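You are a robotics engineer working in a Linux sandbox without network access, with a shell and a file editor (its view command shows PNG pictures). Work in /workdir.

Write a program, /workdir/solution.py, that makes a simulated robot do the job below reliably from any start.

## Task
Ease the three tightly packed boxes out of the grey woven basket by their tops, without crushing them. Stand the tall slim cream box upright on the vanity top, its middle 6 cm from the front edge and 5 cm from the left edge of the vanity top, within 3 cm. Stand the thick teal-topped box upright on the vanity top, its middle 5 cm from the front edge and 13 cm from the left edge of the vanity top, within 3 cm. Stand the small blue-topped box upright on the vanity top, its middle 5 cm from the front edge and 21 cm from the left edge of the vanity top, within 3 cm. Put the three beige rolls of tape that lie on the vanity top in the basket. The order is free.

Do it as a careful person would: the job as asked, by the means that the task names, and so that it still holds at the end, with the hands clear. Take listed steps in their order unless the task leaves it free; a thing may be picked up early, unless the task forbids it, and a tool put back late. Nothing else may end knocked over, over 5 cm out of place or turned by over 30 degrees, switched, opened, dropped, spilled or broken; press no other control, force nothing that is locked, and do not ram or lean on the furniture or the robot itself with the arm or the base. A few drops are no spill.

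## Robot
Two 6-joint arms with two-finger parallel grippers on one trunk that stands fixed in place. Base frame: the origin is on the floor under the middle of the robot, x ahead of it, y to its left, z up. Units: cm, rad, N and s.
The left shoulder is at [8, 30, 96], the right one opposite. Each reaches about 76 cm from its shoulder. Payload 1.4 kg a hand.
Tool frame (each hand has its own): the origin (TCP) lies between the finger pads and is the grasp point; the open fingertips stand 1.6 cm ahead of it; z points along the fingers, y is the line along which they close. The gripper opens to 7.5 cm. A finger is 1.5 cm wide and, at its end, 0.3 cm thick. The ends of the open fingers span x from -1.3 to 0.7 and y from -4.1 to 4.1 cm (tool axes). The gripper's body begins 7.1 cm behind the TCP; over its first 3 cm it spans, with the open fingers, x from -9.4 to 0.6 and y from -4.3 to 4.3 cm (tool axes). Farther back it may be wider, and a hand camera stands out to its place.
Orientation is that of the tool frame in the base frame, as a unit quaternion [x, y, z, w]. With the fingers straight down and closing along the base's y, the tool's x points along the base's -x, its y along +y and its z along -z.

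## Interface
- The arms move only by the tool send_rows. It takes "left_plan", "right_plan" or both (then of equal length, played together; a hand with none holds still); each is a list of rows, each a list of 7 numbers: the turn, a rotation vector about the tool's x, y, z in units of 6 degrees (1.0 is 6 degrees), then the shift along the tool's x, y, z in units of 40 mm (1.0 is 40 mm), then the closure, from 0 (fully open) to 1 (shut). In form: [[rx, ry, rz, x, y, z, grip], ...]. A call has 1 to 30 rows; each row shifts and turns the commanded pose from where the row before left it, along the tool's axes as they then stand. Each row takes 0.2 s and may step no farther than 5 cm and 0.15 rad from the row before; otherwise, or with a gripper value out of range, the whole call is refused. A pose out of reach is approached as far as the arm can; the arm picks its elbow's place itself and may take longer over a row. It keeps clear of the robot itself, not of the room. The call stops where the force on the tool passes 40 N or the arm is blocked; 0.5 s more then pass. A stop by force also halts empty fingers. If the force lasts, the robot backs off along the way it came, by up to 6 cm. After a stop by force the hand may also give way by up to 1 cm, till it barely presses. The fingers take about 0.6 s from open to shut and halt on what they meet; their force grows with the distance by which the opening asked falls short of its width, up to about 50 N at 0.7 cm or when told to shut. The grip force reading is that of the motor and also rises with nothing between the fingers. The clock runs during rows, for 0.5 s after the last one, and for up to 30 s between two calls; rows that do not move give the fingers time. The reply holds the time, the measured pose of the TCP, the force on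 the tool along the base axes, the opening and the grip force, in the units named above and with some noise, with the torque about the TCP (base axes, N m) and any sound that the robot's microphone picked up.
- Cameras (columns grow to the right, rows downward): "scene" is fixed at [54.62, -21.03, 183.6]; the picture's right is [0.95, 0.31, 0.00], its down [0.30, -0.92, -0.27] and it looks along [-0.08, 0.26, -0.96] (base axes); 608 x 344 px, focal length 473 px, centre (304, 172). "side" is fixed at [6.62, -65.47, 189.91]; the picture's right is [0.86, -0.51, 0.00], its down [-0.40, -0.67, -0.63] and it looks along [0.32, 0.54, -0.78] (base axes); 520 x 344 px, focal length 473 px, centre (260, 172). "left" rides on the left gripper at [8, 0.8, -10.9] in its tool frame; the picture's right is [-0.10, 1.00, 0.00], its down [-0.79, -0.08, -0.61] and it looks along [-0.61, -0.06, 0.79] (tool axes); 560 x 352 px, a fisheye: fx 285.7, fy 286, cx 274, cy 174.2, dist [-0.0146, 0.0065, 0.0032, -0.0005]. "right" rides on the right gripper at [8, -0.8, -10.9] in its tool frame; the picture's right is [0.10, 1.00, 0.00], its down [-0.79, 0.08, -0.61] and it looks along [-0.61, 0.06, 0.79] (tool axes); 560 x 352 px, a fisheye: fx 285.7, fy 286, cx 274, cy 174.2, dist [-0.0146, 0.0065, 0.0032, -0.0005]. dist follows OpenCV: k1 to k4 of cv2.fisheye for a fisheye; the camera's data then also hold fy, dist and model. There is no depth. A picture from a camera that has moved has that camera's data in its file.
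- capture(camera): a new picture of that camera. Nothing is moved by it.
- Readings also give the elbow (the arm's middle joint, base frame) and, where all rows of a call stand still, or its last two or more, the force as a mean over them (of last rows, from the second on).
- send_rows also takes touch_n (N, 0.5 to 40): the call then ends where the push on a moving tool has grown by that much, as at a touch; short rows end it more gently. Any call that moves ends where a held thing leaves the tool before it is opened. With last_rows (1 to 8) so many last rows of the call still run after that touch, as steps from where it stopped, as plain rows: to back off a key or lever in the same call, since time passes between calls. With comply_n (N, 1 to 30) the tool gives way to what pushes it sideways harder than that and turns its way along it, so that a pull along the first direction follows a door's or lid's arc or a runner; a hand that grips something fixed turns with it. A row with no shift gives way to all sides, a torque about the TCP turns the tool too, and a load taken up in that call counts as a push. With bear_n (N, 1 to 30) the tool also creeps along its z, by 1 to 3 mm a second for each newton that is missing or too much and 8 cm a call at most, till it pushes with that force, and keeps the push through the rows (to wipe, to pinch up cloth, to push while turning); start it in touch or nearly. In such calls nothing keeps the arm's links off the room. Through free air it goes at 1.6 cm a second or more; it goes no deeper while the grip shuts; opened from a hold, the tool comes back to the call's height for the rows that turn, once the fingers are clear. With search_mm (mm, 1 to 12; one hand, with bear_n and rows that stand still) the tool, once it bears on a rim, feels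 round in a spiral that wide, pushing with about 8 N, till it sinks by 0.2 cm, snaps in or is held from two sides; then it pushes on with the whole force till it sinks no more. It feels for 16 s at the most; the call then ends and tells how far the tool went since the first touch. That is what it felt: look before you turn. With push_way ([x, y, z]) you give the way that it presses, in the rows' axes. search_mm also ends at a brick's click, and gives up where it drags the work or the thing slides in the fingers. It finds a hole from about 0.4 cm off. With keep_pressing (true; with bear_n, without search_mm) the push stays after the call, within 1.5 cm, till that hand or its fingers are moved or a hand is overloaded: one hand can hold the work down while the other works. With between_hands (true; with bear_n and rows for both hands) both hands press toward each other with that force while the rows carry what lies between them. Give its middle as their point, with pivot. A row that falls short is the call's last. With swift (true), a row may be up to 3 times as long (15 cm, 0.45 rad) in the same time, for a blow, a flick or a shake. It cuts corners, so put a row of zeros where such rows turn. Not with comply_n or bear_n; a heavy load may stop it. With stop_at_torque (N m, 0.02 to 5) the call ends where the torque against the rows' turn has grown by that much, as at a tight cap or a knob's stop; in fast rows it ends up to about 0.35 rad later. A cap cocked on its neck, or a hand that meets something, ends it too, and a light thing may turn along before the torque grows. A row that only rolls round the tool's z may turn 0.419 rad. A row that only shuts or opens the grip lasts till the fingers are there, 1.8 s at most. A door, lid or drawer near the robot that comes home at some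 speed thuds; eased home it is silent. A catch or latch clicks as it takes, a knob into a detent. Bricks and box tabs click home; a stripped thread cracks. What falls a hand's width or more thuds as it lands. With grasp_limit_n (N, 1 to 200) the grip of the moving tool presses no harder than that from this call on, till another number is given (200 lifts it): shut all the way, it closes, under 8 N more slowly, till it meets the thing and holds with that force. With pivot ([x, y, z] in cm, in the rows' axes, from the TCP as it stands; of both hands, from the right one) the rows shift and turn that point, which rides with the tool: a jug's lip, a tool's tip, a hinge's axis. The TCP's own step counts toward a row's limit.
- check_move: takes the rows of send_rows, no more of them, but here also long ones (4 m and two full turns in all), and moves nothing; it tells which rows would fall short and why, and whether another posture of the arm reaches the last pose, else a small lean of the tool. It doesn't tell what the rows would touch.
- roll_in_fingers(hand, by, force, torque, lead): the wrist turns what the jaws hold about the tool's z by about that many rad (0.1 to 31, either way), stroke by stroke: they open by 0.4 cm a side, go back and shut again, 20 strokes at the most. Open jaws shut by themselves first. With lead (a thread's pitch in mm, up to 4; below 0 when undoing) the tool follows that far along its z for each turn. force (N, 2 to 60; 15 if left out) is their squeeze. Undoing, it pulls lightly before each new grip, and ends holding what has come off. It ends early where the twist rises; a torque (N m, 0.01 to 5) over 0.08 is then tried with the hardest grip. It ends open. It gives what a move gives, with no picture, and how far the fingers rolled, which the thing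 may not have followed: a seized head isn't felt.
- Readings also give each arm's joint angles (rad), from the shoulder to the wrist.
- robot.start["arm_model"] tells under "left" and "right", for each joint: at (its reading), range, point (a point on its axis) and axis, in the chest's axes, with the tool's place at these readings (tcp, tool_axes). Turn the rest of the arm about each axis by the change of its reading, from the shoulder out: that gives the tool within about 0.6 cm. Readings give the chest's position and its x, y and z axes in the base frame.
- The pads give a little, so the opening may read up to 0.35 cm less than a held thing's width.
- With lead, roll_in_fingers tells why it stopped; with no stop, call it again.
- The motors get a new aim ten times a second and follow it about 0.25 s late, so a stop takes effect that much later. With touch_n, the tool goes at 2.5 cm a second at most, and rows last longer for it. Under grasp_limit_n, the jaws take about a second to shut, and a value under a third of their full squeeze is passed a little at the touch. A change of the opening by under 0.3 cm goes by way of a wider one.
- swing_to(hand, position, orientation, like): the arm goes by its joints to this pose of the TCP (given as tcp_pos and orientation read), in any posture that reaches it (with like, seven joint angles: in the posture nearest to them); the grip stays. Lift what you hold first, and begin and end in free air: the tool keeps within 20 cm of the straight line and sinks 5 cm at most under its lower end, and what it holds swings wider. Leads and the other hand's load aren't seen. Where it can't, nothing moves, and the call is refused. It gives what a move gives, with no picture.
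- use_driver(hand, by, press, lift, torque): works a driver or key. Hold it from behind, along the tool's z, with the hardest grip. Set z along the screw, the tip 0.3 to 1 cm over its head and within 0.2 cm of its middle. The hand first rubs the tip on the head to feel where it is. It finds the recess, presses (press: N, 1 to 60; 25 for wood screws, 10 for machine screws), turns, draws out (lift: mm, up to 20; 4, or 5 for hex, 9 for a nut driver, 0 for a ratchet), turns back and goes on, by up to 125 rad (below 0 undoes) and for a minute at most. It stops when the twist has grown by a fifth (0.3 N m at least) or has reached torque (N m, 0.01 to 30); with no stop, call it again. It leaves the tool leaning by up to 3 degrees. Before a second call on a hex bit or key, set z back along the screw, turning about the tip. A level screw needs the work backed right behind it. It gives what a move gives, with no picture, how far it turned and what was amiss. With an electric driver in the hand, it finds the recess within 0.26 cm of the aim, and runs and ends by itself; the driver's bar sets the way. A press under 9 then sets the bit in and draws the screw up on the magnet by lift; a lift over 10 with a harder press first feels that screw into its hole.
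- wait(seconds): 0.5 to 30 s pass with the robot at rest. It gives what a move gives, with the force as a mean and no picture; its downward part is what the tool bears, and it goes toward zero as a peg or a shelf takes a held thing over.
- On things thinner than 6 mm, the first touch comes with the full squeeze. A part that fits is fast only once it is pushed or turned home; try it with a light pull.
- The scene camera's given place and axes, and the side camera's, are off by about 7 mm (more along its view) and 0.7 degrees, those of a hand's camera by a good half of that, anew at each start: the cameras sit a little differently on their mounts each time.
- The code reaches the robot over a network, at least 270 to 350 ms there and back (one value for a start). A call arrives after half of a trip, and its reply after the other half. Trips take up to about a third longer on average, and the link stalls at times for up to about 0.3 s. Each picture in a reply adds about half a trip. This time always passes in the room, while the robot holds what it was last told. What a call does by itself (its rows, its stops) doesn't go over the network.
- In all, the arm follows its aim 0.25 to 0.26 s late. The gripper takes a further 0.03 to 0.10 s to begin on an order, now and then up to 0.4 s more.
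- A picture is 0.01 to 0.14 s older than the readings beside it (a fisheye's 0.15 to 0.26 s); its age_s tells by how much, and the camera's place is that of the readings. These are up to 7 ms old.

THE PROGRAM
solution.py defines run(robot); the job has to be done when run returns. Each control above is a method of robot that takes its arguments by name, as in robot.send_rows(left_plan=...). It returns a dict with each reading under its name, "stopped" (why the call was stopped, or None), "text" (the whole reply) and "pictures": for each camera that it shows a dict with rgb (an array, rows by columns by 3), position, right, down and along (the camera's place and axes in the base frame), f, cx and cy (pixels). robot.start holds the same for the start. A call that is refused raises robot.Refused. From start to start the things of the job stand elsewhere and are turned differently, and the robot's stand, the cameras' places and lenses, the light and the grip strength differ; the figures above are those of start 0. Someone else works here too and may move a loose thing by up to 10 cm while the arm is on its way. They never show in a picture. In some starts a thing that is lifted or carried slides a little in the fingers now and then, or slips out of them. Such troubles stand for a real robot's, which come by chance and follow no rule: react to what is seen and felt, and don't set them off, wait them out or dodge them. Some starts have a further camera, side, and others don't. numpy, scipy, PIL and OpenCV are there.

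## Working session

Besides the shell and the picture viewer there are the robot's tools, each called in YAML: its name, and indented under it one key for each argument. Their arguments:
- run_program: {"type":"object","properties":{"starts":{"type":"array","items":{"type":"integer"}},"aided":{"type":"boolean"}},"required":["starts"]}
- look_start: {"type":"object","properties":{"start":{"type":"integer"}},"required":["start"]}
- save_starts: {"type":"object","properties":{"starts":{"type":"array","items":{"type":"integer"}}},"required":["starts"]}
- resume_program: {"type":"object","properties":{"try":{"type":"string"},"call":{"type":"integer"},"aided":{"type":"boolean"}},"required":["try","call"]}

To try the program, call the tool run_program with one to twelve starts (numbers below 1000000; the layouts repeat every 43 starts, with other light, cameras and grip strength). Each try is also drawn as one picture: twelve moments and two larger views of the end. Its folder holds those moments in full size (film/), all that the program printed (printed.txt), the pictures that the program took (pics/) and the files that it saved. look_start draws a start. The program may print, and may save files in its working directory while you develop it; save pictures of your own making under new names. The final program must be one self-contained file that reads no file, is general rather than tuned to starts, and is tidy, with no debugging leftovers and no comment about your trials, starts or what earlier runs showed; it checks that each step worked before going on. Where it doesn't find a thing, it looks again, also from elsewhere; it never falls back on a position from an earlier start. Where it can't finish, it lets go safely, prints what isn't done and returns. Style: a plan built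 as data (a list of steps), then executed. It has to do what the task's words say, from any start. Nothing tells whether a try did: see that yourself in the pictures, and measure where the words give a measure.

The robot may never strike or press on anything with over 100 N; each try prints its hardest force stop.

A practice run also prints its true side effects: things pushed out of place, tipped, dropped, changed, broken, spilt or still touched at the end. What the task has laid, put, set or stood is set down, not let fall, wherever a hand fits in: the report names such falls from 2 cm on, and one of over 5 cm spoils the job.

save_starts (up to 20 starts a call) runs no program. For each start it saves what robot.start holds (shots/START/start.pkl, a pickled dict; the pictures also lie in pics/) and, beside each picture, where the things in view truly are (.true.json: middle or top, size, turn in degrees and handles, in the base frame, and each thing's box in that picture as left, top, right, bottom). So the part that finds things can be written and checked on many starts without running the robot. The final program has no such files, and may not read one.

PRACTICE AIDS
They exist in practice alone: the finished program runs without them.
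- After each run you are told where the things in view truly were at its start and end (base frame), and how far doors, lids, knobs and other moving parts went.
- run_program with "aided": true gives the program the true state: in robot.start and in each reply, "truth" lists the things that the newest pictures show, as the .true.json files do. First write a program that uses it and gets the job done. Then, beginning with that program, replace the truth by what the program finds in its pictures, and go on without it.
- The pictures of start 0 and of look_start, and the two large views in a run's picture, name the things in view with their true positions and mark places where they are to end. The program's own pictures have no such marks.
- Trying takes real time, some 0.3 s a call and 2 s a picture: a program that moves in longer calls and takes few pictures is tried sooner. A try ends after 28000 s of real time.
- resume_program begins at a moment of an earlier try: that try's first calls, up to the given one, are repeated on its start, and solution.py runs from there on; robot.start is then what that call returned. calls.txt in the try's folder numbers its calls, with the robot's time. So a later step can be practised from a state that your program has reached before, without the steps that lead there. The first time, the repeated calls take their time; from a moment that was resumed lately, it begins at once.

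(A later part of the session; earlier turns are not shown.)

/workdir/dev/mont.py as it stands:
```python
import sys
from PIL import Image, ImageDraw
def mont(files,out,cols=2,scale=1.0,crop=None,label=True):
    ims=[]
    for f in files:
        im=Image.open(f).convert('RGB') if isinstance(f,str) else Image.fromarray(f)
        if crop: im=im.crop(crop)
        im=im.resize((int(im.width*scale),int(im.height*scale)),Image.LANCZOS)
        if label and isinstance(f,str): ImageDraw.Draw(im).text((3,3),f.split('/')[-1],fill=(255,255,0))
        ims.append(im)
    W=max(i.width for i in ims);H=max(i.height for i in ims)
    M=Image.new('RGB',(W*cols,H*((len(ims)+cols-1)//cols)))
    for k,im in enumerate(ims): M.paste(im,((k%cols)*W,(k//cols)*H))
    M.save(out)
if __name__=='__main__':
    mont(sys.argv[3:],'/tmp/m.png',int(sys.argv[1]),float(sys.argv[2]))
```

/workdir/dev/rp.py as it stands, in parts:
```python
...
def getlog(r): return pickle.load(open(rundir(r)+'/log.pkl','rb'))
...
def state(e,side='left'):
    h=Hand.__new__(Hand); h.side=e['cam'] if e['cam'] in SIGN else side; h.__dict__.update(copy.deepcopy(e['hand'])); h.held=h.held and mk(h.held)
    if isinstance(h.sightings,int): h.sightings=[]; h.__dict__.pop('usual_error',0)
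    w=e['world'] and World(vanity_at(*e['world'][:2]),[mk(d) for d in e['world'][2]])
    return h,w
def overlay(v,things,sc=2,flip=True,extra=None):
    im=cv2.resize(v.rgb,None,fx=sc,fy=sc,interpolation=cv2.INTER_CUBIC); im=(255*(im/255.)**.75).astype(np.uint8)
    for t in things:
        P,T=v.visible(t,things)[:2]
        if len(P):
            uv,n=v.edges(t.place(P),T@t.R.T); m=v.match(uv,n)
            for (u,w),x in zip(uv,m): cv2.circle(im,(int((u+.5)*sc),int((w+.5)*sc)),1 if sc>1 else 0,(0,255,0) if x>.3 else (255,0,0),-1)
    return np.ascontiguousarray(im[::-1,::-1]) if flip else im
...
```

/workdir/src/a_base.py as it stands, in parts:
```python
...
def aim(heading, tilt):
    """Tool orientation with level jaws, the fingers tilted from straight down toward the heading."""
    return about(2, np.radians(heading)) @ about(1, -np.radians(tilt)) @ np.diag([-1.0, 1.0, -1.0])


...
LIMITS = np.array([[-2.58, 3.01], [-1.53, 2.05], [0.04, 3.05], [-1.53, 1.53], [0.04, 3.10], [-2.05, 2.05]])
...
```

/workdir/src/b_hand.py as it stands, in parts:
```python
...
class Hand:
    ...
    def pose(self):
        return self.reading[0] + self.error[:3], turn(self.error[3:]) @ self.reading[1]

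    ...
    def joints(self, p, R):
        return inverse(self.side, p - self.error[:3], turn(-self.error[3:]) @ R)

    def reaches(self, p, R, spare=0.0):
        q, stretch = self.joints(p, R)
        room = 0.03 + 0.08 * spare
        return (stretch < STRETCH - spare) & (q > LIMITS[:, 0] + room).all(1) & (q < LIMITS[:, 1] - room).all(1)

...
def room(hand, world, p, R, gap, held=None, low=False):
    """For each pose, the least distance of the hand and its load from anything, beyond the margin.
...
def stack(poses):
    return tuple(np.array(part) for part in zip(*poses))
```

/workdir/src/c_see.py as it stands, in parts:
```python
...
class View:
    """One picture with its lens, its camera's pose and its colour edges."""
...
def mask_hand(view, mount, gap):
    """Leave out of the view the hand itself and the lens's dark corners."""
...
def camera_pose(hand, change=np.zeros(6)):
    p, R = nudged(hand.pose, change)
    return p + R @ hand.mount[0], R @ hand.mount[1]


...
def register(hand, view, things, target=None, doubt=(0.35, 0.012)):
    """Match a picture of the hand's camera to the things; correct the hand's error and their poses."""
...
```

run_program:
  starts: [4,12,11,24]
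  aided: true

```text
start 4: the program ran to its end; ended at 271 s after 183 calls; force stops 0; side effects: none; picture: runs/022_start4/film.png
truly, at the start (base frame, cm): scent refill box middle [62.2, 6.2, 94.5], turned 0.0 degrees; vanity top left end top [61.0, 13.5, 85.0], turned -90.0 degrees; cotton buds box middle [62.2, 10.6, 92.8], turned 0.0 degrees; gauze box middle [62.2, 3.3, 90.3], turned 0.0 degrees; plaster tape roll middle [55.5, -2.5, 85.8], turned -90.0 degrees; woven basket middle [62.2, 7.5, 89.4], turned -90.0 degrees; plaster tape roll middle [49.7, -3.5, 85.8], turned -90.0 degrees; plaster tape roll middle [50.9, -10.7, 85.8], turned -179.0 degrees; hand brush middle [40.2, 53.2, 74.8], turned -90.0 degrees; dustpan middle [43.2, 53.2, 73.6], turned -90.0 degrees; hand cream sachet middle [60.0, -60.0, 85.2], turned -90.0 degrees; squeezed toothpaste tube middle [51.9, -69.0, 85.9], turned -90.0 degrees; candle glass middle [54.8, 40.8, 111.7], turned -90.0 degrees; squeezed toothpaste tube cap middle [58.8, -69.0, 86.7], turned -90.0 degrees; first aid tin middle [51.2, 51.8, 111.1], turned -90.0 degrees
truly, at the end (base frame, cm): scent refill box middle [53.2, 20.1, 94.1], turned 5.0 degrees; vanity top left end top [61.0, 13.5, 85.0], turned -90.0 degrees; cotton buds box middle [52.1, 13.2, 92.4], turned -1.0 degrees; gauze box middle [51.8, 5.2, 89.9], turned -1.0 degrees; plaster tape roll middle [61.3, 7.6, 87.8], turned -57.0 degrees; woven basket middle [61.9, 7.7, 89.4], turned -91.0 degrees; plaster tape roll middle [62.7, 8.0, 86.2], turned -41.0 degrees; plaster tape roll middle [59.8, 4.4, 87.8], turned -13.0 degrees; room spray bottle middle [55.4, 28.3, 117.9], turned -160.0 degrees; toothbrush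 middle [92.5, 13.7, 94.6], turned -129.0 degrees; toothbrush middle [93.4, 17.7, 94.4], turned 88.0 degrees; soap dispenser pump middle [94.2, -1.0, 102.9], slid to -0.0 (shut 0.0, open 1.4); toothbrush cup middle [93.8, 15.0, 90.8], turned -90.0 degrees; toothbrush middle [94.8, 13.5, 94.6], turned -59.0 degrees; spray trigger middle [54.5, 30.8, 123.8], turned to -0.0 degrees (shut 0.0, open 22.0); soap dispenser middle [95.3, -0.8, 92.5], turned -82.0 degrees
truly, parts that move: first aid tin lid turns from 0 (shut) to 100 (open) degrees: -0 at the start, -0 to -0 on the way, -0 at the end; spray trigger turns from 0 (shut) to 22 (open) degrees: -0 at the start, -0 to -0 on the way, -0 at the end; soap dispenser pump slides from 0 (shut) to 14 (open) mm: -0 at the start, -0 to -0 on the way, -0 at the end; left vanity door turns from 0 (shut) to 88 (open) degrees: 0 at the start, 0 to 0 on the way, 0 at the end; basin tap lever turns from 0 (shut) to 25 (open) degrees: -0 at the start, -0 to -0 on the way, -0 at the end; basin tap heat collar turns from 45 (shut) to -45 (open) degrees: 0 at the start, 0 to 0 on the way, 0 at the end
giving up: there is no free way

start 12: the program ran to its end; ended at 334 s after 231 calls; force stops 0; side effects: none; picture: runs/022_start12/film.png
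truly, at the start (base frame, cm): scent refill box middle [72.2, 1.2, 94.5], turned 0.0 degrees; vanity top left end top [71.0, 8.5, 85.0], turned -90.0 degrees; cotton buds box middle [72.2, 5.6, 92.8], turned 0.0 degrees; gauze box middle [72.2, -1.7, 90.3], turned 0.0 degrees; plaster tape roll middle [65.5, -7.5, 85.8], turned -90.0 degrees; woven basket middle [72.2, 2.5, 89.4], turned -90.0 degrees; plaster tape roll middle [59.7, -8.5, 85.8], turned -90.0 degrees; plaster tape roll middle [59.0, -16.2, 85.8], turned -180.0 degrees; hand brush middle [50.2, 48.2, 74.8], turned -90.0 degrees; dustpan middle [53.2, 48.2, 73.6], turned -90.0 degrees; candle glass middle [64.8, 35.8, 111.7], turned -90.0 degrees; first aid tin middle [61.2, 46.8, 111.1], turned -90.0 degrees; first aid tin lid middle [61.2, 46.8, 115.5], turned to -0.0 degrees (shut 0.0, open 100.0); room spray bottle middle [65.4, 23.3, 117.9], turned -160.0 degrees
truly, at the end (base frame, cm): scent refill box middle [61.1, 14.8, 94.1], turned 6.0 degrees; vanity top left end top [71.0, 8.5, 85.0], turned -90.0 degrees; cotton buds box middle [61.9, 7.5, 92.4], turned -3.0 degrees; gauze box middle [61.6, -0.4, 89.9], turned 0.0 degrees; plaster tape roll middle [72.2, 3.9, 87.8], turned -85.0 degrees; woven basket middle [72.0, 2.6, 89.4], turned -91.0 degrees; plaster tape roll middle [73.9, -1.1, 87.8], turned 138.0 degrees; plaster tape roll middle [70.8, 2.7, 86.2], turned -152.0 degrees; room spray bottle middle [65.4, 23.3, 117.9], turned -160.0 degrees; spray trigger middle [64.5, 25.8, 123.8], turned to -0.0 degrees (shut 0.0, open 22.0); candle glass middle [64.8, 35.8, 111.7], turned -90.0 degrees
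truly, parts that move: first aid tin lid turns from 0 (shut) to 100 (open) degrees: -0 at the start, -0 to -0 on the way, -0 at the end; spray trigger turns from 0 (shut) to 22 (open) degrees: -0 at the start, -0 to -0 on the way, -0 at the end; soap dispenser pump slides from 0 (shut) to 14 (open) mm: -0 at the start, -0 to -0 on the way, -0 at the end; green purge knob turns from 0 (shut) to 90 (open) degrees: 0 at the start, 0 to 0 on the way, 0 at the end; heater stop valve turns from 0 (shut) to 90 (open) degrees: 90 at the start, 90 to 90 on the way, 90 at the end; basin tap lever turns from 0 (shut) to 25 (open) degrees: -0 at the start, -0 to -0 on the way, -0 at the end; left vanity door turns from 0 (shut) to 88 (open) degrees: 0 at the start, 0 to 0 on the way, 0 at the end; basin tap heat collar turns from 45 (shut) to -45 (open) degrees: 0 at the start, 0 to 0 on the way, 0 at the end

start 11: the program ran to its end; ended at 270 s after 175 calls; force stops 0; side effects: none; picture: runs/022_start11/film.png
truly, at the start (base frame, cm): scent refill box middle [62.2, 11.2, 94.5], turned 0.0 degrees; vanity top left end top [61.0, 18.5, 85.0], turned -90.0 degrees; cotton buds box middle [62.2, 15.6, 92.8], turned 0.0 degrees; gauze box middle [62.2, 8.3, 90.3], turned 0.0 degrees; plaster tape roll middle [55.5, 2.5, 85.8], turned -90.0 degrees; woven basket middle [62.2, 12.5, 89.4], turned -90.0 degrees; plaster tape roll middle [49.7, 1.5, 85.8], turned -90.0 degrees; plaster tape roll middle [49.3, -6.8, 85.8], turned 14.0 degrees; hand cream sachet middle [60.0, -55.0, 85.2], turned -90.0 degrees; room spray bottle middle [55.4, 33.3, 117.9], turned -160.0 degrees; candle glass middle [54.8, 45.8, 111.7], turned -90.0 degrees; squeezed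 toothpaste tube middle [51.9, -64.0, 85.9], turned -90.0 degrees; squeezed toothpaste tube cap middle [58.8, -64.0, 86.7], turned -90.0 degrees; hand brush middle [40.2, 58.2, 74.8], turned -90.0 degrees; dustpan middle [43.2, 58.2, 73.6], turned -90.0 degrees
truly, at the end (base frame, cm): scent refill box middle [53.7, 24.9, 94.1], turned 6.0 degrees; cotton buds box middle [52.0, 17.8, 92.4], turned -2.0 degrees; gauze box middle [51.8, 9.9, 89.9], turned 0.0 degrees; plaster tape roll middle [64.5, 12.1, 89.4], turned -65.0 degrees; woven basket middle [62.0, 12.6, 89.4], turned -91.0 degrees; room spray bottle middle [55.4, 33.3, 117.9], turned -160.0 degrees; toothbrush middle [92.5, 18.7, 94.6], turned -129.0 degrees; toothbrush middle [93.4, 22.7, 94.4], turned 88.0 degrees; soap dispenser pump middle [94.2, 4.0, 102.9], slid to -0.0 (shut 0.0, open 1.4); toothbrush cup middle [93.8, 20.0, 90.8], turned -90.0 degrees; toothbrush middle [94.8, 18.5, 94.6], turned -59.0 degrees; soap dispenser middle [95.3, 4.2, 92.5], turned -82.0 degrees; worn soap middle [89.1, -8.5, 88.3], turned -78.0 degrees; squeezed toothpaste tube middle [51.9, -64.0, 85.9], turned -90.0 degrees; spray trigger middle [54.5, 35.8, 123.8], turned to -0.0 degrees (shut 0.0, open 22.0); candle glass middle [54.8, 45.8, 111.7], turned -90.0 degrees
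truly, parts that move: spray trigger turns from 0 (shut) to 22 (open) degrees: -0 at the start, -0 to -0 on the way, -0 at the end; soap dispenser pump slides from 0 (shut) to 14 (open) mm: -0 at the start, -0 to -0 on the way, -0 at the end; first aid tin lid turns from 0 (shut) to 100 (open) degrees: -0 at the start, -0 to -0 on the way, -0 at the end; heater stop valve turns from 0 (shut) to 90 (open) degrees: 90 at the start, 90 to 90 on the way, 90 at the end; green purge knob turns from 0 (shut) to 90 (open) degrees: 0 at the start, 0 to 0 on the way, 0 at the end; basin tap lever turns from 0 (shut) to 25 (open) degrees: -0 at the start, -0 to -0 on the way, -0 at the end; left vanity door turns from 0 (shut) to 88 (open) degrees: 0 at the start, 0 to 0 on the way, 0 at the end; basin tap heat collar turns from 45 (shut) to -45 (open) degrees: 0 at the start, 0 to 0 on the way, 0 at the end
giving up: there is no free way

start 24: the program ran to its end; ended at 283 s after 209 calls; force stops 0; side effects: none; picture: runs/022_start24/film.png
truly, at the start (base frame, cm): scent refill box middle [67.2, -2.9, 94.5], turned 0.0 degrees; vanity top left end top [66.0, 3.5, 85.0], turned -90.0 degrees; cotton buds box middle [67.2, 1.5, 92.8], turned 0.0 degrees; gauze box middle [67.2, -5.8, 90.3], turned 0.0 degrees; plaster tape roll middle [60.5, -11.6, 85.8], turned -90.0 degrees; woven basket middle [67.2, -1.6, 89.4], turned -90.0 degrees; plaster tape roll middle [54.7, -12.6, 85.8], turned -90.0 degrees; plaster tape roll middle [55.5, -21.0, 85.8], turned 84.0 degrees; hand brush middle [45.2, 43.2, 74.8], turned -90.0 degrees; dustpan middle [48.2, 43.2, 73.6], turned -90.0 degrees; first aid tin middle [56.2, 41.8, 111.1], turned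 -90.0 degrees; candle glass middle [59.8, 30.8, 111.7], turned -90.0 degrees; room spray bottle middle [60.4, 18.3, 117.9], turned -160.0 degrees
truly, at the end (base frame, cm): scent refill box middle [58.4, 9.8, 94.1], turned 5.0 degrees; vanity top left end top [66.0, 3.5, 85.0], turned -90.0 degrees; cotton buds box middle [57.0, 2.6, 92.4], turned -3.0 degrees; gauze box middle [55.8, -5.1, 89.9], turned -1.0 degrees; plaster tape roll middle [66.2, -0.2, 87.4], turned -62.0 degrees; woven basket middle [67.0, -1.3, 89.4], turned -90.0 degrees; plaster tape roll middle [66.0, -3.4, 86.2], turned -87.0 degrees; plaster tape roll middle [64.4, 2.5, 87.8], turned 38.0 degrees; room spray bottle middle [60.4, 18.3, 117.9], turned -160.0 degrees; spray trigger middle [59.5, 20.8, 123.8], turned to -0.0 degrees (shut 0.0, open 22.0); candle glass middle [59.8, 30.8, 111.7], turned -90.0 degrees
truly, parts that move: spray trigger turns from 0 (shut) to 22 (open) degrees: -0 at the start, -0 to -0 on the way, -0 at the end; soap dispenser pump slides from 0 (shut) to 14 (open) mm: -0 at the start, -0 to -0 on the way, -0 at the end; heater stop valve turns from 0 (shut) to 90 (open) degrees: 90 at the start, 90 to 90 on the way, 90 at the end; first aid tin lid turns from 0 (shut) to 100 (open) degrees: -0 at the start, -0 to -0 on the way, -0 at the end; green purge knob turns from 0 (shut) to 90 (open) degrees: 0 at the start, 0 to 0 on the way, 0 at the end; left vanity door turns from 0 (shut) to 88 (open) degrees: 0 at the start, 0 to 0 on the way, 0 at the end; basin tap lever turns from 0 (shut) to 25 (open) degrees: -0 at the start, -0 to -0 on the way, -0 at the end; basin tap heat collar turns from 45 (shut) to -45 (open) degrees: 0 at the start, 0 to 0 on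 the way, 0 at the end
```

```bash
cd /workdir && ./lg 022_start4 022_start11 | grep -v "~" ; ./lg 022_start12 022_start24
```

```text
#### /workdir/runs/022_start4
    seek roll 1 0.80 [54.7 -1.1 85.8] 0
    seek roll 2 0.79 [48.9 -2.0 85.8] 0
    seek roll 3 0.74 [50.1 -9.2 85.8] 0
  survey shift [-0.8 1.5 0.0] F,L off [-0.0 -0.0] ['scene', 'side'] [] 5s
== stand_box cream t12
  plan_box (69, 0.5, 3.0) 0.5s
  take cream gap 2.93
    move [51.4 21.4 100.9] left [-0.21 -0.04 -0.96] gap 2.93 {'speed': 0.4, 'free': False}
== stand_box teal t66
  plan_box (69, 0.5, 4.0) 0.8s
  take teal gap 5.3
    move [60.9 12.1 99.0] left [0.09 -0.08 1.03] gap 5.3 {'speed': 0.8}
    move [60.9 12.1 103.4] left [0.20 -0.08 1.12] gap 5.3 {'speed': 0.8}
    move [50.3 14.5 96.3] left [-0.27 0.04 -0.86] gap 5.3 {'speed': 0.4, 'free': False}
== stand_box blue t114
  plan_box (60, 0.5, 1.1) 0.9s
  take blue gap 2.3
    load 0.79 depth 1.3 tilt -5 off[0.5 -0.3 0.3] 0.1s
    load 0.81 depth 1.2 tilt -4 off[0.5 -0.3 0.3] 0.2s
    move [50.5 6.8 94.4] left [-0.49 0.06 -0.95] gap 2.3 {'speed': 0.4, 'free': False}
== stow_roll t159
  take roll 2 gap 4.75
== stow_roll t200
  take roll 3 gap 4.8
    load 0.62 depth 2.6 tilt 17 off[0.2 -0.0 -0.2] 0.2s
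== stow_roll t235
  take roll 1 gap 5.09
    load 0.60 depth 1.3 tilt -6 off[0.0 0.0 -0.1] 0.1s
== overview t270
   TROUBLE in overview there is no free way
end t 269.5
#### /workdir/runs/022_start11
    seek roll 1 0.85 [54.9 2.4 85.8] 0
    seek roll 2 0.82 [49.1 1.4 85.8] 0
    seek roll 3 0.82 [48.7 -6.8 85.8] 0
  survey shift [-0.6 -0.2 0.0] F,L off [-0.2 -0.3] ['scene'] [] 4s
== stand_box cream t11
  plan_box (69, 0.5, 3.0) 0.5s
  take cream gap 2.92
    move [60.8 10.9 103.1] left [0.21 -0.13 0.87] gap 2.92 {'speed': 0.8}
    move [60.8 10.9 107.6] left [-0.06 0.01 1.19] gap 2.92 {'speed': 0.8}
    move [51.7 24.4 100.6] left [-0.24 -0.02 -0.79] gap 2.92 {'speed': 0.4, 'free': False}
== stand_box teal t59
  plan_box (66, 0.5, 4.0) 0.7s
  take teal gap 5.33
    move [60.9 15.5 98.8] left [0.25 -0.03 1.15] gap 5.33 {'speed': 0.8}
    move [60.9 15.5 103.0] left [0.27 -0.04 0.98] gap 5.33 {'speed': 0.8}
    move [50.5 17.5 96.2] left [-0.36 -0.00 -0.77] gap 5.33 {'speed': 0.4, 'free': False}
== stand_box blue t111
  plan_box (57, 0.5, 1.1) 0.9s
  take blue gap 2.31
    move [50.2 9.8 94.4] left [-0.29 0.24 -0.85] gap 2.31 {'speed': 0.4, 'free': False}
== stow_roll t158
  take roll 3 gap 4.77
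    load 0.59 depth 1.9 tilt -7 off[-0.4 0.0 0.3] 0.2s
== stow_roll t200
  take roll 2 gap 5.03
    load 0.52 depth 1.6 tilt -6 off[-0.3 -0.1 0.2] 0.2s
== stow_roll t238
  take roll 1 gap 5.1
    load 0.58 depth 1.7 tilt 10 off[-0.3 -0.1 0.1] 0.2s
== overview t270
   TROUBLE in overview there is no free way
end t 269.6
#### /workdir/runs/022_start12
    seek roll 1 0.73 [59.1 -10.5 85.8] 0
    seek roll 2 0.73 [64.9 -9.5 85.8] 0
    seek roll 3 0.71 [58.5 -18.1 85.8] 0
  survey shift [-0.7 -1.9 0.0] F,L off [-0.1 -0.4] ['scene', 'side'] [] 4s
== stand_box cream t12
  plan_box (90, -0.7, 3.0) 0.1s
  take cream gap 2.96
    move [69.1 -0.6 102.9] left [0.00 -0.09 0.98] gap 2.96 {'speed': 0.8}
      ~cream [72.0, 1.3, 99.4] 0.0 1
      ~cream [72.1, 1.3, 104.6] 0.0 0
      ~cream [72.0, 1.2, 106.0] 0.0 0
      ~cream [62.7, 14.3, 96.6] 5.0 0
      ~cream [62.7, 14.5, 94.4] 5.0 1
      ~cream [63.2, 14.4, 94.2] 6.0 2
      ~cream [63.4, 14.1, 94.1] 3.0 0
== stand_box teal t65
  plan_box (81, 0.5, 4.0) 0.3s
  take teal gap 5.3
    move [70.4 3.7 98.4] left [0.05 -0.11 0.97] gap 5.3 {'speed': 0.8}
    move [70.4 3.7 102.8] left [0.28 -0.10 1.54] gap 5.3 {'speed': 0.8}
      ~teal [71.8, 5.8, 96.8] 0.0 2
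      ~blue [71.9, -1.6, 90.3] 0.0 0
      ~basket [71.8, 2.6, 89.4] -90.0 0
      ~teal [72.0, 5.5, 101.1] -1.0 1
      ~teal [72.2, 5.6, 104.2] -1.0 0
    move [70.4 3.7 109.6] left [0.13 0.06 1.00] gap 5.28 {'speed': 0.8}
      ~teal [71.8, 5.7, 103.6] -1.0 1
      ~teal [72.2, 5.6, 104.9] -1.0 0
      ~teal [61.5, 7.4, 95.0] -1.0 2
      ~teal [61.8, 7.4, 93.6] -1.0 2
    move [60.0 5.7 96.2] left [-0.21 0.06 -0.95] gap 5.28 {'speed': 0.4, 'free': False}
      ~teal [62.1, 7.5, 92.4] -1.0 0
== stand_box blue t118
  plan_box (87, -0.7, 1.1) 0.3s
  take blue gap 2.32
      ~blue [71.9, -1.5, 96.2] 0.0 0
      ~blue [72.0, -1.6, 102.0] 0.0 1
      ~blue [61.2, -0.1, 92.2] -1.0 1
    load 0.78 depth 1.5 tilt 5 off[0.0 -0.1 0.1] 0.1s
      ~blue [61.3, -0.1, 90.2] -1.0 4
    move [58.3 -2.1 93.8] left [-0.11 0.05 -0.84] gap 2.32 {'speed': 0.4, 'free': False}
      ~blue [61.4, -0.4, 90.1] -1.0 4
      ~blue [61.6, -0.4, 89.9] 0.0 0
== stow_roll t161
  take roll 3 gap 4.73
      ~roll [71.0, 0.2, 97.1] 17
    load 0.00 depth 1.8 tilt -16 off[-0.9 -0.2 -0.5] 0.2s
   HEARD 208.4 heard: thud
    move [68.5 0.6 102.7] left [0.09 -0.04 -0.86] gap 5.95 {'speed': 1.0}
== stow_roll t210
      ~roll [70.9, 2.4, 86.2] 0
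  take roll 1 gap 5.05
      ~roll [70.1, 0.2, 101.7] 23
    load 0.72 depth 2.5 tilt -23 off[-0.0 0.1 -0.0] 0.2s
    move [68.7 -1.7 102.6] left [0.05 0.16 -1.71] gap 5.05 {'speed': 1.0}
    move [68.7 -1.7 102.6] left [-0.26 0.06 0.74] gap 5.05 {'speed': 1.0}
    move [68.7 -1.7 100.6] left [0.02 0.10 0.78] gap 5.05 {'speed': 0.7}
== stow_roll t244
      ~roll [74.4, -0.4, 87.9] 70
      ~roll [70.7, 2.7, 86.2] 0
  take roll 2 gap 5.11
      ~roll [70.5, 3.1, 102.1] 9
    load 0.76 depth 1.3 tilt -11 off[-0.9 0.0 -0.4] 0.2s
   HEARD 279.8 heard: thud
== overview t281
      ~roll [72.2, 3.9, 87.8] 0
      ~roll [73.9, -1.1, 87.8] 90
    move [43.3 -2.4 107.0] left [-0.13 -0.40 -0.78] gap 5.91 {'speed': 2.5}
== stand_box cream t287
  plan_box (72, 0.5, 4.0) 0.6s
  take cream gap 2.94
    move [59.5 12.7 103.6] left [0.19 -0.17 0.72] gap 2.94 {'speed': 1.2}
      ~cream [60.6, 15.0, 96.4] 6.0 1
      ~cream [60.8, 14.9, 94.6] 6.0 1
    move [59.4 12.6 99.6] left [-0.29 -0.19 -0.89] gap 2.94 {'speed': 0.4, 'free': False}
      ~cream [61.1, 14.9, 94.1] 6.0 0
== overview t324
end t 332.0
#### /workdir/runs/022_start24
    seek roll 1 0.84 [61.9 -11.2 85.8] 0
    seek roll 2 0.80 [55.9 -12.0 85.8] 0
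    seek roll 3 0.80 [56.7 -20.6 85.8] 0
  survey shift [1.3 0.5 0.0] F,L off [-0.2 -0.2] ['scene', 'side'] [] 4s
== stand_box cream t11
  plan_box (90, 0.5, 3.0) 0.1s
  take cream gap 2.93
    move [67.4 -2.7 102.7] left [0.02 0.00 1.14] gap 2.93 {'speed': 0.8}
    move [67.4 -2.7 106.9] left [-0.08 -0.08 0.93] gap 2.93 {'speed': 0.8}
      ~cream [67.1, -3.1, 99.0] -1.0 1
      ~cream [67.3, -3.1, 103.9] -1.0 0
      ~cream [67.2, -3.0, 105.4] -1.0 1
      ~cream [57.4, 9.9, 97.3] 4.0 1
      ~cream [57.8, 10.2, 94.4] 4.0 1
      ~cream [58.3, 9.9, 94.1] 4.0 1
== stand_box teal t65
  plan_box (78, 0.5, 4.0) 0.3s
  take teal gap 5.3
    move [67.7 2.2 98.8] left [0.10 -0.12 1.10] gap 5.3 {'speed': 0.8}
    move [67.7 2.2 103.1] left [0.29 -0.07 0.76] gap 5.3 {'speed': 0.8}
      ~teal [66.9, 1.8, 97.5] 0.0 1
      ~basket [67.0, -1.4, 89.4] -90.0 0
    move [67.7 2.2 107.7] left [-0.05 -0.02 0.96] gap 5.3 {'speed': 0.8}
      ~teal [67.1, 1.7, 102.1] 0.0 1
      ~blue [67.0, -5.6, 90.3] 0.0 0
      ~teal [67.1, 1.6, 104.3] 0.0 0
    move [67.7 2.2 109.6] left [0.05 -0.08 1.13] gap 5.3 {'speed': 0.8}
      ~teal [67.0, 1.7, 103.8] 0.0 1
      ~teal [67.1, 1.7, 104.9] 0.0 0
      ~teal [56.7, 2.9, 95.8] -1.0 2
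      ~teal [56.6, 3.0, 93.4] -1.0 1
    move [57.1 3.3 96.2] left [-0.24 0.15 -0.89] gap 5.3 {'speed': 0.4, 'free': False}
      ~teal [57.0, 2.7, 92.5] -1.0 1
== stand_box blue t117
  plan_box (87, 0.5, 1.1) 0.3s
  take blue gap 2.35
    move [67.4 -5.1 95.9] left [0.05 0.09 0.97] gap 2.35 {'speed': 0.8}
      ~blue [67.0, -5.6, 95.8] -1.0 2
    move [67.4 -5.1 105.5] left [-0.14 0.01 1.57] gap 2.35 {'speed': 0.8}
      ~blue [67.0, -5.6, 99.5] -1.0 3
    move [67.4 -5.1 106.3] left [-0.11 0.11 0.80] gap 2.35 {'speed': 0.8}
      ~blue [67.1, -5.7, 101.1] -1.0 2
      ~blue [67.1, -5.7, 101.7] -1.0 1
    load 0.84 depth 1.7 tilt -4 off[0.3 0.1 0.1] 0.1s
    move [56.7 -4.5 97.2] left [0.03 0.27 -1.49] gap 2.35 {'speed': 1.2}
      ~blue [56.2, -5.3, 94.3] -2.0 3
      ~blue [56.0, -5.1, 91.3] -2.0 4
    move [56.7 -4.5 93.6] left [-0.13 -0.00 -0.97] gap 2.35 {'speed': 0.4, 'free': False}
      ~blue [56.1, -5.1, 90.1] -1.0 4
      ~blue [55.8, -5.1, 89.9] -1.0 0
== stow_roll t168
  take roll 2 gap 5.09
      ~roll [65.7, -2.8, 104.3] 18
    load 0.87 depth 1.7 tilt -14 off[0.0 0.4 0.5] 0.2s
   HEARD 203.2 heard: thud
== stow_roll t205
      ~roll [66.0, -3.3, 86.2] 0
    move [52.9 -18.8 93.4] left [0.06 -0.01 -1.03] gap 5.89 {'speed': 2.5}
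  take roll 3 gap 4.75
      ~roll [66.2, -1.5, 102.2] 4
    load 0.65 depth 1.5 tilt -4 off[-0.1 0.2 0.2] 0.1s
   HEARD 244.3 heard: thud
== stow_roll t246
      ~roll [64.6, 2.0, 87.8] 90
    move [57.4 -11.5 93.3] left [-0.18 -0.06 -0.97] gap 5.95 {'speed': 2.5}
  take roll 1 gap 5.14
      ~roll [65.5, -1.5, 102.0] 2
== overview t276
      ~roll [66.2, -0.2, 87.4] 31
      ~roll [64.4, 2.5, 87.8] 90
    move [40.6 -3.8 107.0] left [0.18 0.01 -1.12] gap 5.9 {'speed': 2.5}
end t 281.4
```

```bash
cd /workdir && grep -E "look|==|plan_drop" runs/022_start12/log.txt | cut -c1-190 | sed -n '1,200p'
```

```text
  look#1 t12 at [46.1 -3.4 104.8] err [-0.4 -0.9 -0.4] [0.7 1.3 0.3]  tl:0.54[-1.0 -1.9] cm:0.64[-0.9 -2.0] be:0.55[-0.9 -2.0] bt:0.48[-0.7 -1.9] r1:0.63[-0.6 -1.9] r2:0.59[-0.7 -2.0] r3:0.6
  look#3 fixed  tl:0.73[-0.9 -2.0] cm:0.67[-1.0 -2.0] be:0.65[-0.9 -1.9] bt:0.40[-0.7 -1.9] r1:0.59[-0.7 -2.0] r2:0.67[-0.7 -2.0] r3:0.66[-0.7 -2.0]
  look#3 fixed  tl:0.54[-0.9 -2.0] cm:0.58[-0.9 -2.0] be:0.59[-0.9 -2.0] bt:0.33[-0.7 -1.9] r1:0.63[-0.7 -2.0] r2:0.66[-0.7 -2.0] r3:0.62[-0.7 -2.0]
== stand_box cream t12
  look#4 fixed  tl:0.72 cm:0.67 be:0.66 bt:0.44 r1:0.58 r2:0.67 r3:0.66
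  look#5 fixed  tl:0.71 cm:0.67 bt:0.44 r1:0.66 r2:0.61 r3:0.66
  look#6 t20 at [63.4 -1.9 105.9] err [-0.4 -1.8 -1.0] [0.1 1.4 -0.0]  tl:0.43 cm:0.46
  look#7 t23 at [63.6 -0.8 106.4] err [-0.5 -1.7 -1.2] [0.2 1.5 0.0]  tl:0.51 cm:0.58
  look#8 t26 at [66.8 -1.0 103.8] err [-0.6 -1.9 -1.1] [0.3 1.6 0.2]  tl:0.66 cm:0.59
  look#9 t31 at [69.0 -0.6 100.9] err [-0.6 -1.7 -1.3] [0.5 1.5 0.0]  tl:0.65 cm:0.59 be:0.39 bt:0.53
  look#10 t33 at [69.1 -0.6 101.5] err [-0.5 -1.7 -1.1] [0.3 1.6 -0.2]  tl:0.68 cm:0.64 be:0.52 bt:0.40
  look#11 t40 at [69.2 -0.6 106.6] err [-0.5 -1.8 -1.2] [0.3 1.5 0.0]  tl:0.64
  look#12 t43 at [69.1 -0.6 111.7] err [-0.5 -1.8 -1.2] [0.3 1.5 0.0] 
  look#13 t45 at [69.1 -0.5 113.1] err [-0.5 -1.8 -1.2] [0.3 1.5 0.0] 
  look#14 t54 at [59.8 12.4 103.6] err [-0.6 -1.8 -1.0] [-0.1 1.2 -0.0]  tl:0.69 be:0.60 bt:0.34
  look#15 fixed  tl:0.76 be:0.67 bt:0.39 r1:0.66 r2:0.67 r3:0.66
  look#16 t56 at [59.9 12.5 101.5] err [-0.6 -1.9 -1.0] [-0.2 1.2 -0.1]  tl:0.70 be:0.56 bt:0.55
  look#17 t61 at [60.0 12.5 101.2] err [-0.5 -1.8 -1.1] [-0.3 1.1 -0.0]  tl:0.67 be:0.51 bt:0.52
  look#18 t65 at [55.9 12.3 105.0] err [-0.6 -1.7 -1.0] [0.1 1.2 -0.0]  tl:0.64 be:0.59 cm:0.55
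== stand_box teal t65
  look#19 fixed  tl:0.76 be:0.69 bt:0.39 r1:0.67 r2:0.67 r3:0.66 cm:0.38
  look#20 fixed  tl:0.69 be:0.63 bt:0.33 r1:0.67 r2:0.66 r3:0.66 cm:0.46
  look#21 t71 at [65.0 3.5 102.5] err [-0.6 -1.8 -1.0] [0.1 1.9 1.0]  tl:0.68 be:0.66 bt:0.45 cm:0.66
  look#22 t75 at [68.1 3.8 99.5] err [-0.8 -1.9 -1.0] [0.3 1.2 0.6]  tl:0.69 be:0.60 bt:0.55 cm:0.76
  look#23 t78 at [70.3 3.7 97.1] err [-0.7 -1.7 -1.1] [0.4 1.3 0.2]  tl:0.69 be:0.46 bt:0.60 cm:0.69
  look#24 t85 at [70.2 3.9 101.2] err [-0.6 -1.7 -1.2] [0.2 1.6 0.7]  be:0.70 bt:0.54 cm:0.77
  look#25 t88 at [70.3 3.7 106.0] err [-0.6 -1.7 -1.1] [0.2 1.7 0.4]  cm:0.79
  look#26 t91 at [70.6 3.9 109.1] err [-0.6 -1.8 -1.2] [0.2 1.8 0.3]  cm:0.71
  look#27 t93 at [70.2 3.8 108.5] err [-0.6 -1.7 -1.2] [0.2 1.8 0.3]  cm:0.75
  look#28 t95 at [70.4 3.7 109.8] err [-0.6 -1.7 -1.3] [0.1 1.7 0.3]  cm:0.66
  look#29 t102 at [59.8 5.6 99.8] err [-0.8 -1.9 -1.0] [0.0 1.5 0.4]  be:0.38 bt:0.55 cm:0.48
  look#30 fixed  be:0.62 bt:0.42 r1:0.66 r2:0.67 r3:0.66 cm:0.59
  look#31 t105 at [60.2 5.5 98.4] err [-0.7 -1.9 -1.1] [-0.1 1.5 0.5]  be:0.42 bt:0.48 r2:0.63 cm:0.47
  look#32 t113 at [60.3 5.6 97.2] err [-0.6 -1.8 -1.1] [-0.2 1.5 0.6]  be:0.29 bt:0.53 r2:0.63 cm:0.46
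  look#33 t118 at [56.6 5.8 100.8] err [-0.5 -1.7 -1.0] [0.3 1.6 0.6]  be:0.48 bt:0.50 cm:0.41 tl:0.65
== stand_box blue t118
  look#34 fixed  be:0.65 bt:0.39 r1:0.67 r2:0.66 r3:0.66 cm:0.65 tl:0.64
  look#35 fixed  be:0.54 bt:0.35 r1:0.55 r3:0.66 cm:0.71 tl:0.72
  look#36 t125 at [64.0 -3.8 100.5] err [-0.4 -2.0 -1.1] [0.5 1.8 0.5]  be:0.43 bt:0.51 tl:0.64
  look#37 t128 at [66.9 -3.5 96.9] err [-0.5 -1.9 -1.1] [0.3 1.7 0.5]  be:0.44 bt:0.69 tl:0.77
  look#38 t132 at [69.3 -3.4 94.7] err [-0.4 -1.9 -1.2] [0.5 1.6 0.3]  bt:0.60 r2:0.70 tl:0.73
  look#39 t139 at [69.2 -3.5 100.6] err [-0.4 -1.8 -1.3] [0.4 1.7 0.4]  bt:0.66 tl:0.73
  look#40 t142 at [69.2 -3.5 106.4] err [-0.5 -1.9 -1.1] [0.3 1.4 0.2]  tl:0.66
  look#41 t148 at [58.6 -2.0 97.1] err [-0.3 -1.8 -0.8] [0.3 1.5 0.3]  bt:0.46[-0.5 0.0] r1:0.15 cm:0.71 tl:0.71
  look#42 fixed  bt:0.32[-0.5 0.0] r1:0.66 r2:0.66 r3:0.66 cm:0.72 tl:0.75
  look#43 t151 at [58.2 -2.0 94.8] err [-0.1 -1.6 -1.0] [0.6 0.8 0.3]  bt:0.55 r1:0.47 cm:0.70 tl:0.72
  look#44 t156 at [58.3 -2.2 94.6] err [-0.2 -1.8 -1.1] [0.7 0.9 0.2]  bt:0.52 r1:0.40 cm:0.70 tl:0.72
  look#45 t161 at [54.4 -2.1 98.2] err [-0.2 -1.7 -1.0] [0.7 1.1 0.4]  bt:0.48 cm:0.71 tl:0.67 be:0.65
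== stow_roll t161
  look#46 fixed  bt:0.32 r1:0.67 r2:0.67 r3:0.66 cm:0.71 tl:0.73 be:0.58
  look#47 fixed  bt:0.33 r1:0.57 r2:0.65 cm:0.71 tl:0.74 be:0.65
  look#48 t167 at [54.1 -17.2 93.9] err [-0.6 -1.5 -1.1] [1.1 1.2 0.7]  bt:0.46 r1:0.51 r2:0.62 r3:0.56 tl:0.64 be:0.72
  look#49 t172 at [56.2 -18.2 89.4] err [-0.5 -1.6 -1.2] [1.0 1.2 0.7]  bt:0.47 r1:0.55 r2:0.51 r3:0.72 tl:0.55 be:0.67 vy:0.55
  look#50 t178 at [57.6 -18.1 86.6] err [-0.3 -1.5 -1.2] [0.9 1.0 1.0]  bt:0.41 r1:0.53 r3:0.68 be:0.55 vy:0.27
  look#51 t183 at [57.4 -17.9 86.8] err [-0.2 -1.4 -1.1] [1.0 1.0 1.0]  bt:0.38 r1:0.48 r3:0.59 be:0.55 vy:0.32
  look#52 t187 at [57.4 -18.2 86.5] err [-0.2 -1.4 -1.2] [1.2 1.0 1.0]  bt:0.43 r1:0.50 r3:0.66 be:0.55 vy:0.33
  plan_drop [-2.8 -2.7 95.8] az 15 tilt 82
  look#53 t199 at [68.7 -2.2 97.5] err [-0.2 -1.9 -1.0] [0.4 1.7 0.5]  bt:0.54 tl:0.48 be:0.36
  look#54 fixed  bt:0.34 cm:0.71 tl:0.76
  plan_drop [-2.6 0.0 100.7] az 0 tilt 70
== stow_roll t210
  look#55 fixed  r1:0.65 r2:0.66 cm:0.70
  look#56 fixed  bt:0.35 r2:0.54 cm:0.71 tl:0.74 be:0.59
  look#57 t216 at [55.0 -10.3 93.8] err [-0.7 -1.6 -1.0] [1.1 1.2 1.3]  bt:0.33 r1:0.55 r2:0.59 cm:0.53 tl:0.78 be:0.60 vy:0.10
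  look#58 t219 at [57.2 -10.4 89.7] err [-0.7 -1.6 -0.9] [1.0 1.3 1.3]  bt:0.39 r1:0.54 r2:0.58 tl:0.75 be:0.62 vy:-0.01
  look#59 t222 at [58.3 -10.5 86.8] err [-0.8 -1.6 -1.0] [0.9 1.4 1.2]  bt:0.32 r1:0.53 r2:0.61 tl:0.71 be:0.59 vy:0.13
  plan_drop [-2.4 -2.3 100.6] az -5 tilt 74
  look#60 t232 at [68.3 -1.7 102.2] err [-0.8 -2.0 -1.1] [0.3 1.9 0.1]  bt:0.68 tl:0.73
  look#61 fixed  bt:0.16 r2:0.66 cm:0.70 tl:0.49
  plan_drop [-2.5 -2.3 100.6] az -5 tilt 74
== stow_roll t244
  look#62 fixed  r2:0.67 cm:0.70
  look#63 fixed  bt:0.37 cm:0.70 tl:0.75 be:0.52
  look#64 t249 at [60.7 -9.5 93.7] err [-0.5 -1.6 -1.1] [0.8 1.3 1.0]  bt:0.39 r2:0.58 tl:0.74 be:0.60
  look#65 t253 at [62.3 -9.6 89.3] err [-0.6 -1.7 -1.0] [0.8 1.5 1.0]  bt:0.48 r2:0.49 tl:0.74 be:0.64
  look#66 t259 at [63.9 -9.5 86.5] err [-0.5 -1.5 -1.2] [0.8 1.4 0.9]  bt:0.51 be:0.61 vy:0.34
  plan_drop [-2.4 0.6 100.8] az 5 tilt 74
  look#67 t268 at [68.6 1.1 103.0] err [-0.8 -1.9 -1.0] [0.3 1.7 0.1]  bt:0.62 tl:0.70
  look#68 fixed  cm:0.70
  plan_drop [-1.9 1.2 104.4] az 10 tilt 82
== overview t281
  look#70 fixed  cm:0.71
  look#70 fixed  bt:0.43 tl:0.53 be:0.60
  look#71 t287 at [43.4 -2.2 108.0] err [-0.4 -1.2 -0.5] [0.8 1.2 0.8]  bt:0.36 cm:0.70 tl:0.74 be:0.79 vy:0.31
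  look#73 fixed  bt:0.38 cm:0.70 tl:0.76 be:0.63
  look#73 fixed  bt:0.44 cm:0.62 tl:0.68 be:0.67
== stand_box cream t287
  look#74 fixed  bt:0.38 cm:0.71 tl:0.74 be:0.65
  look#75 fixed  bt:0.39 cm:0.61 tl:0.71 be:0.65
  look#76 t299 at [56.2 11.7 105.6] err [-0.5 -1.8 -0.9] [0.0 1.6 0.3]  bt:0.27 cm:0.44 tl:0.67 be:0.59
  look#77 t303 at [59.5 11.7 102.3] err [-0.8 -2.0 -1.0] [-0.1 1.3 0.4]  bt:0.32 cm:0.47 tl:0.70 be:0.67
  look#78 t306 at [62.0 12.2 100.4] err [-0.8 -2.0 -0.9] [-0.4 1.6 0.5]  bt:0.27 cm:0.67 tl:0.78
  look#79 t311 at [59.3 12.9 102.8] err [-0.8 -1.9 -0.9] [-0.3 1.4 0.3]  bt:0.42 tl:0.70 be:0.55
  look#80 fixed  bt:0.39 tl:0.73 be:0.68
  look#81 t314 at [59.5 12.8 101.0] err [-0.7 -1.7 -0.9] [-0.2 1.4 0.5]  bt:0.43 tl:0.72 be:0.57
  look#82 t320 at [59.7 12.9 100.5] err [-0.7 -1.8 -0.9] [-0.3 1.4 0.4]  bt:0.45 tl:0.79 be:0.56
  look#83 t324 at [56.0 12.6 104.3] err [-0.6 -1.7 -1.0] [0.0 1.3 0.4]  bt:0.20 tl:0.67 be:0.60 cm:0.52
== overview t324
  look#85 fixed  bt:0.40 tl:0.73 be:0.69 cm:0.55
  look#85 fixed  bt:0.43 tl:0.71 be:0.65 cm:0.55
  look#86 t332 at [43.4 -2.5 107.2] err [-0.5 -1.4 -0.5] [0.8 1.3 0.8]  bt:0.35 tl:0.73 be:0.77 cm:0.64 vy:0.22
  look#88 fixed  bt:0.39 tl:0.76 be:0.67 cm:0.69
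  look#88 fixed  bt:0.43 tl:0.69 be:0.68 cm:0.61
```

```bash
cd /workdir && cat > /tmp/t8.py <<'EOF'
import sys; sys.path.insert(0,'/workdir/dev')
from rp import *
ims=[]
for r in ('022_start12','022_start4'):
    Lg=getlog(r); last=None
    for k,e in enumerate(Lg):
        if e['world']:
            now=np.round(e['world'][:2],1)
            if last is None or np.abs(now-last).max()>.15: print(r,k,now)
            if last is None: F0=e['world'][:2]
            last=now
    for k in ((49,50,59) if r.endswith('12') else (47,48,49)):
        e=Lg[k]
        if e['cam']!='left': continue
        e['world']=(*F0,e['world'][2]); h,w=state(e); v=View(e['pic']); mask_hand(v,h.mount,h.gap); v.pose=camera_pose(h); register(h,v,[*w]); ims.append(overlay(v,[w.vanity,*w],1.1)); print(k,v.pose[0]-[F0[0],0,85])
mont(ims,'/tmp/m.png',3)
EOF
python /tmp/t8.py
```

```text
022_start12 4 [56.2 17.7]
022_start12 50 [55.  17.7]
022_start12 52 [54.5 17.7]
022_start12 53 [54.2 17.7]
49 [-13.14 -15.07   1.61]
50 [-11.85 -14.89  -1.23]
59 [-11.16  -7.27   2.67]
022_start4 4 [46.2 26.5]
022_start4 46 [45.9 26.5]
022_start4 47 [45.6 26.5]
022_start4 48 [45.  26.5]
022_start4 54 [44.6 26.5]
47 [-10.35   3.68   0.08]
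48 [ 1.97  2.9  11.4 ]
```

View /tmp/m.png

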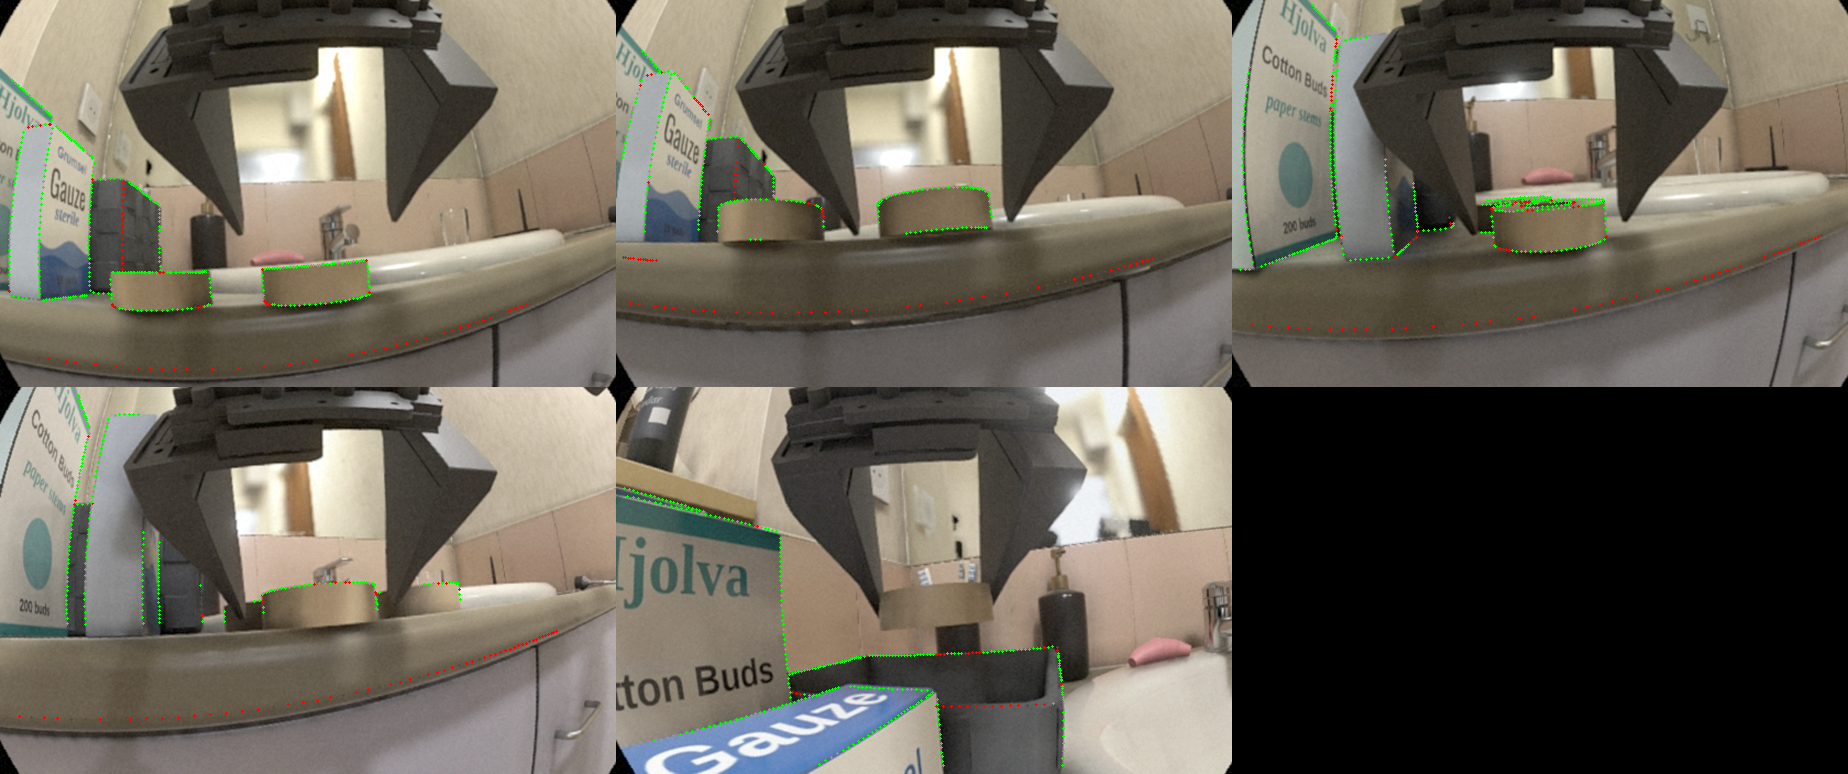

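```bash
cd /workdir && tail -8 runs/022_start4/log.txt | cut -c1-200; cat > /tmp/t9.py <<'EOF'
import sys; sys.path.insert(0,'/workdir/dev')
from rp import *
for r in ('022_start4','022_start11'):
    Lg=getlog(r); e=Lg[-1]; h,w=state(e)
    b=w['basket']; p=np.array([min(b.pos[0]-24.5,50,w.front-11),b.pos[1]-3,107.]); R=aim(0,45)
    print(h.pose[0],p,h.joints(p[None],R[None]),h.reaches(p[None],R[None]),room(h,w,*stack([h.pose,(p,R)]),h.gap))
print(LIMITS)
EOF
python /tmp/t9.py
```

```text
  plan_drop [-1.3 -0.8 93.8] az 30 tilt 58
== overview t270
      ~roll [61.3, 7.6, 87.8] 0
      ~roll [59.8, 4.4, 87.8] 90
  look#67 fixed  bt:0.31 cm:0.59
  look#67 fixed  bt:0.44 cm:0.60 be:0.44
   TROUBLE in overview there is no free way
end t 269.5
[60.01  8.33 97.51] [ 33.85   6.23 107.  ] (array([[0.9 , 0.02, 1.55, 0.96, 2.16, 0.73]]), array([40.98])) [ True] [ 0.45 12.53]
[61.64 11.6  97.32] [ 35.24   9.72 107.  ] (array([[ 0.73, -0.02,  1.61,  0.96,  2.06,  0.57]]), array([40.02])) [ True] [ 0.4 11.3]
[[-2.58  3.01]
 [-1.53  2.05]
 [ 0.04  3.05]
 [-1.53  1.53]
 [ 0.04  3.1 ]
 [-2.05  2.05]]
```

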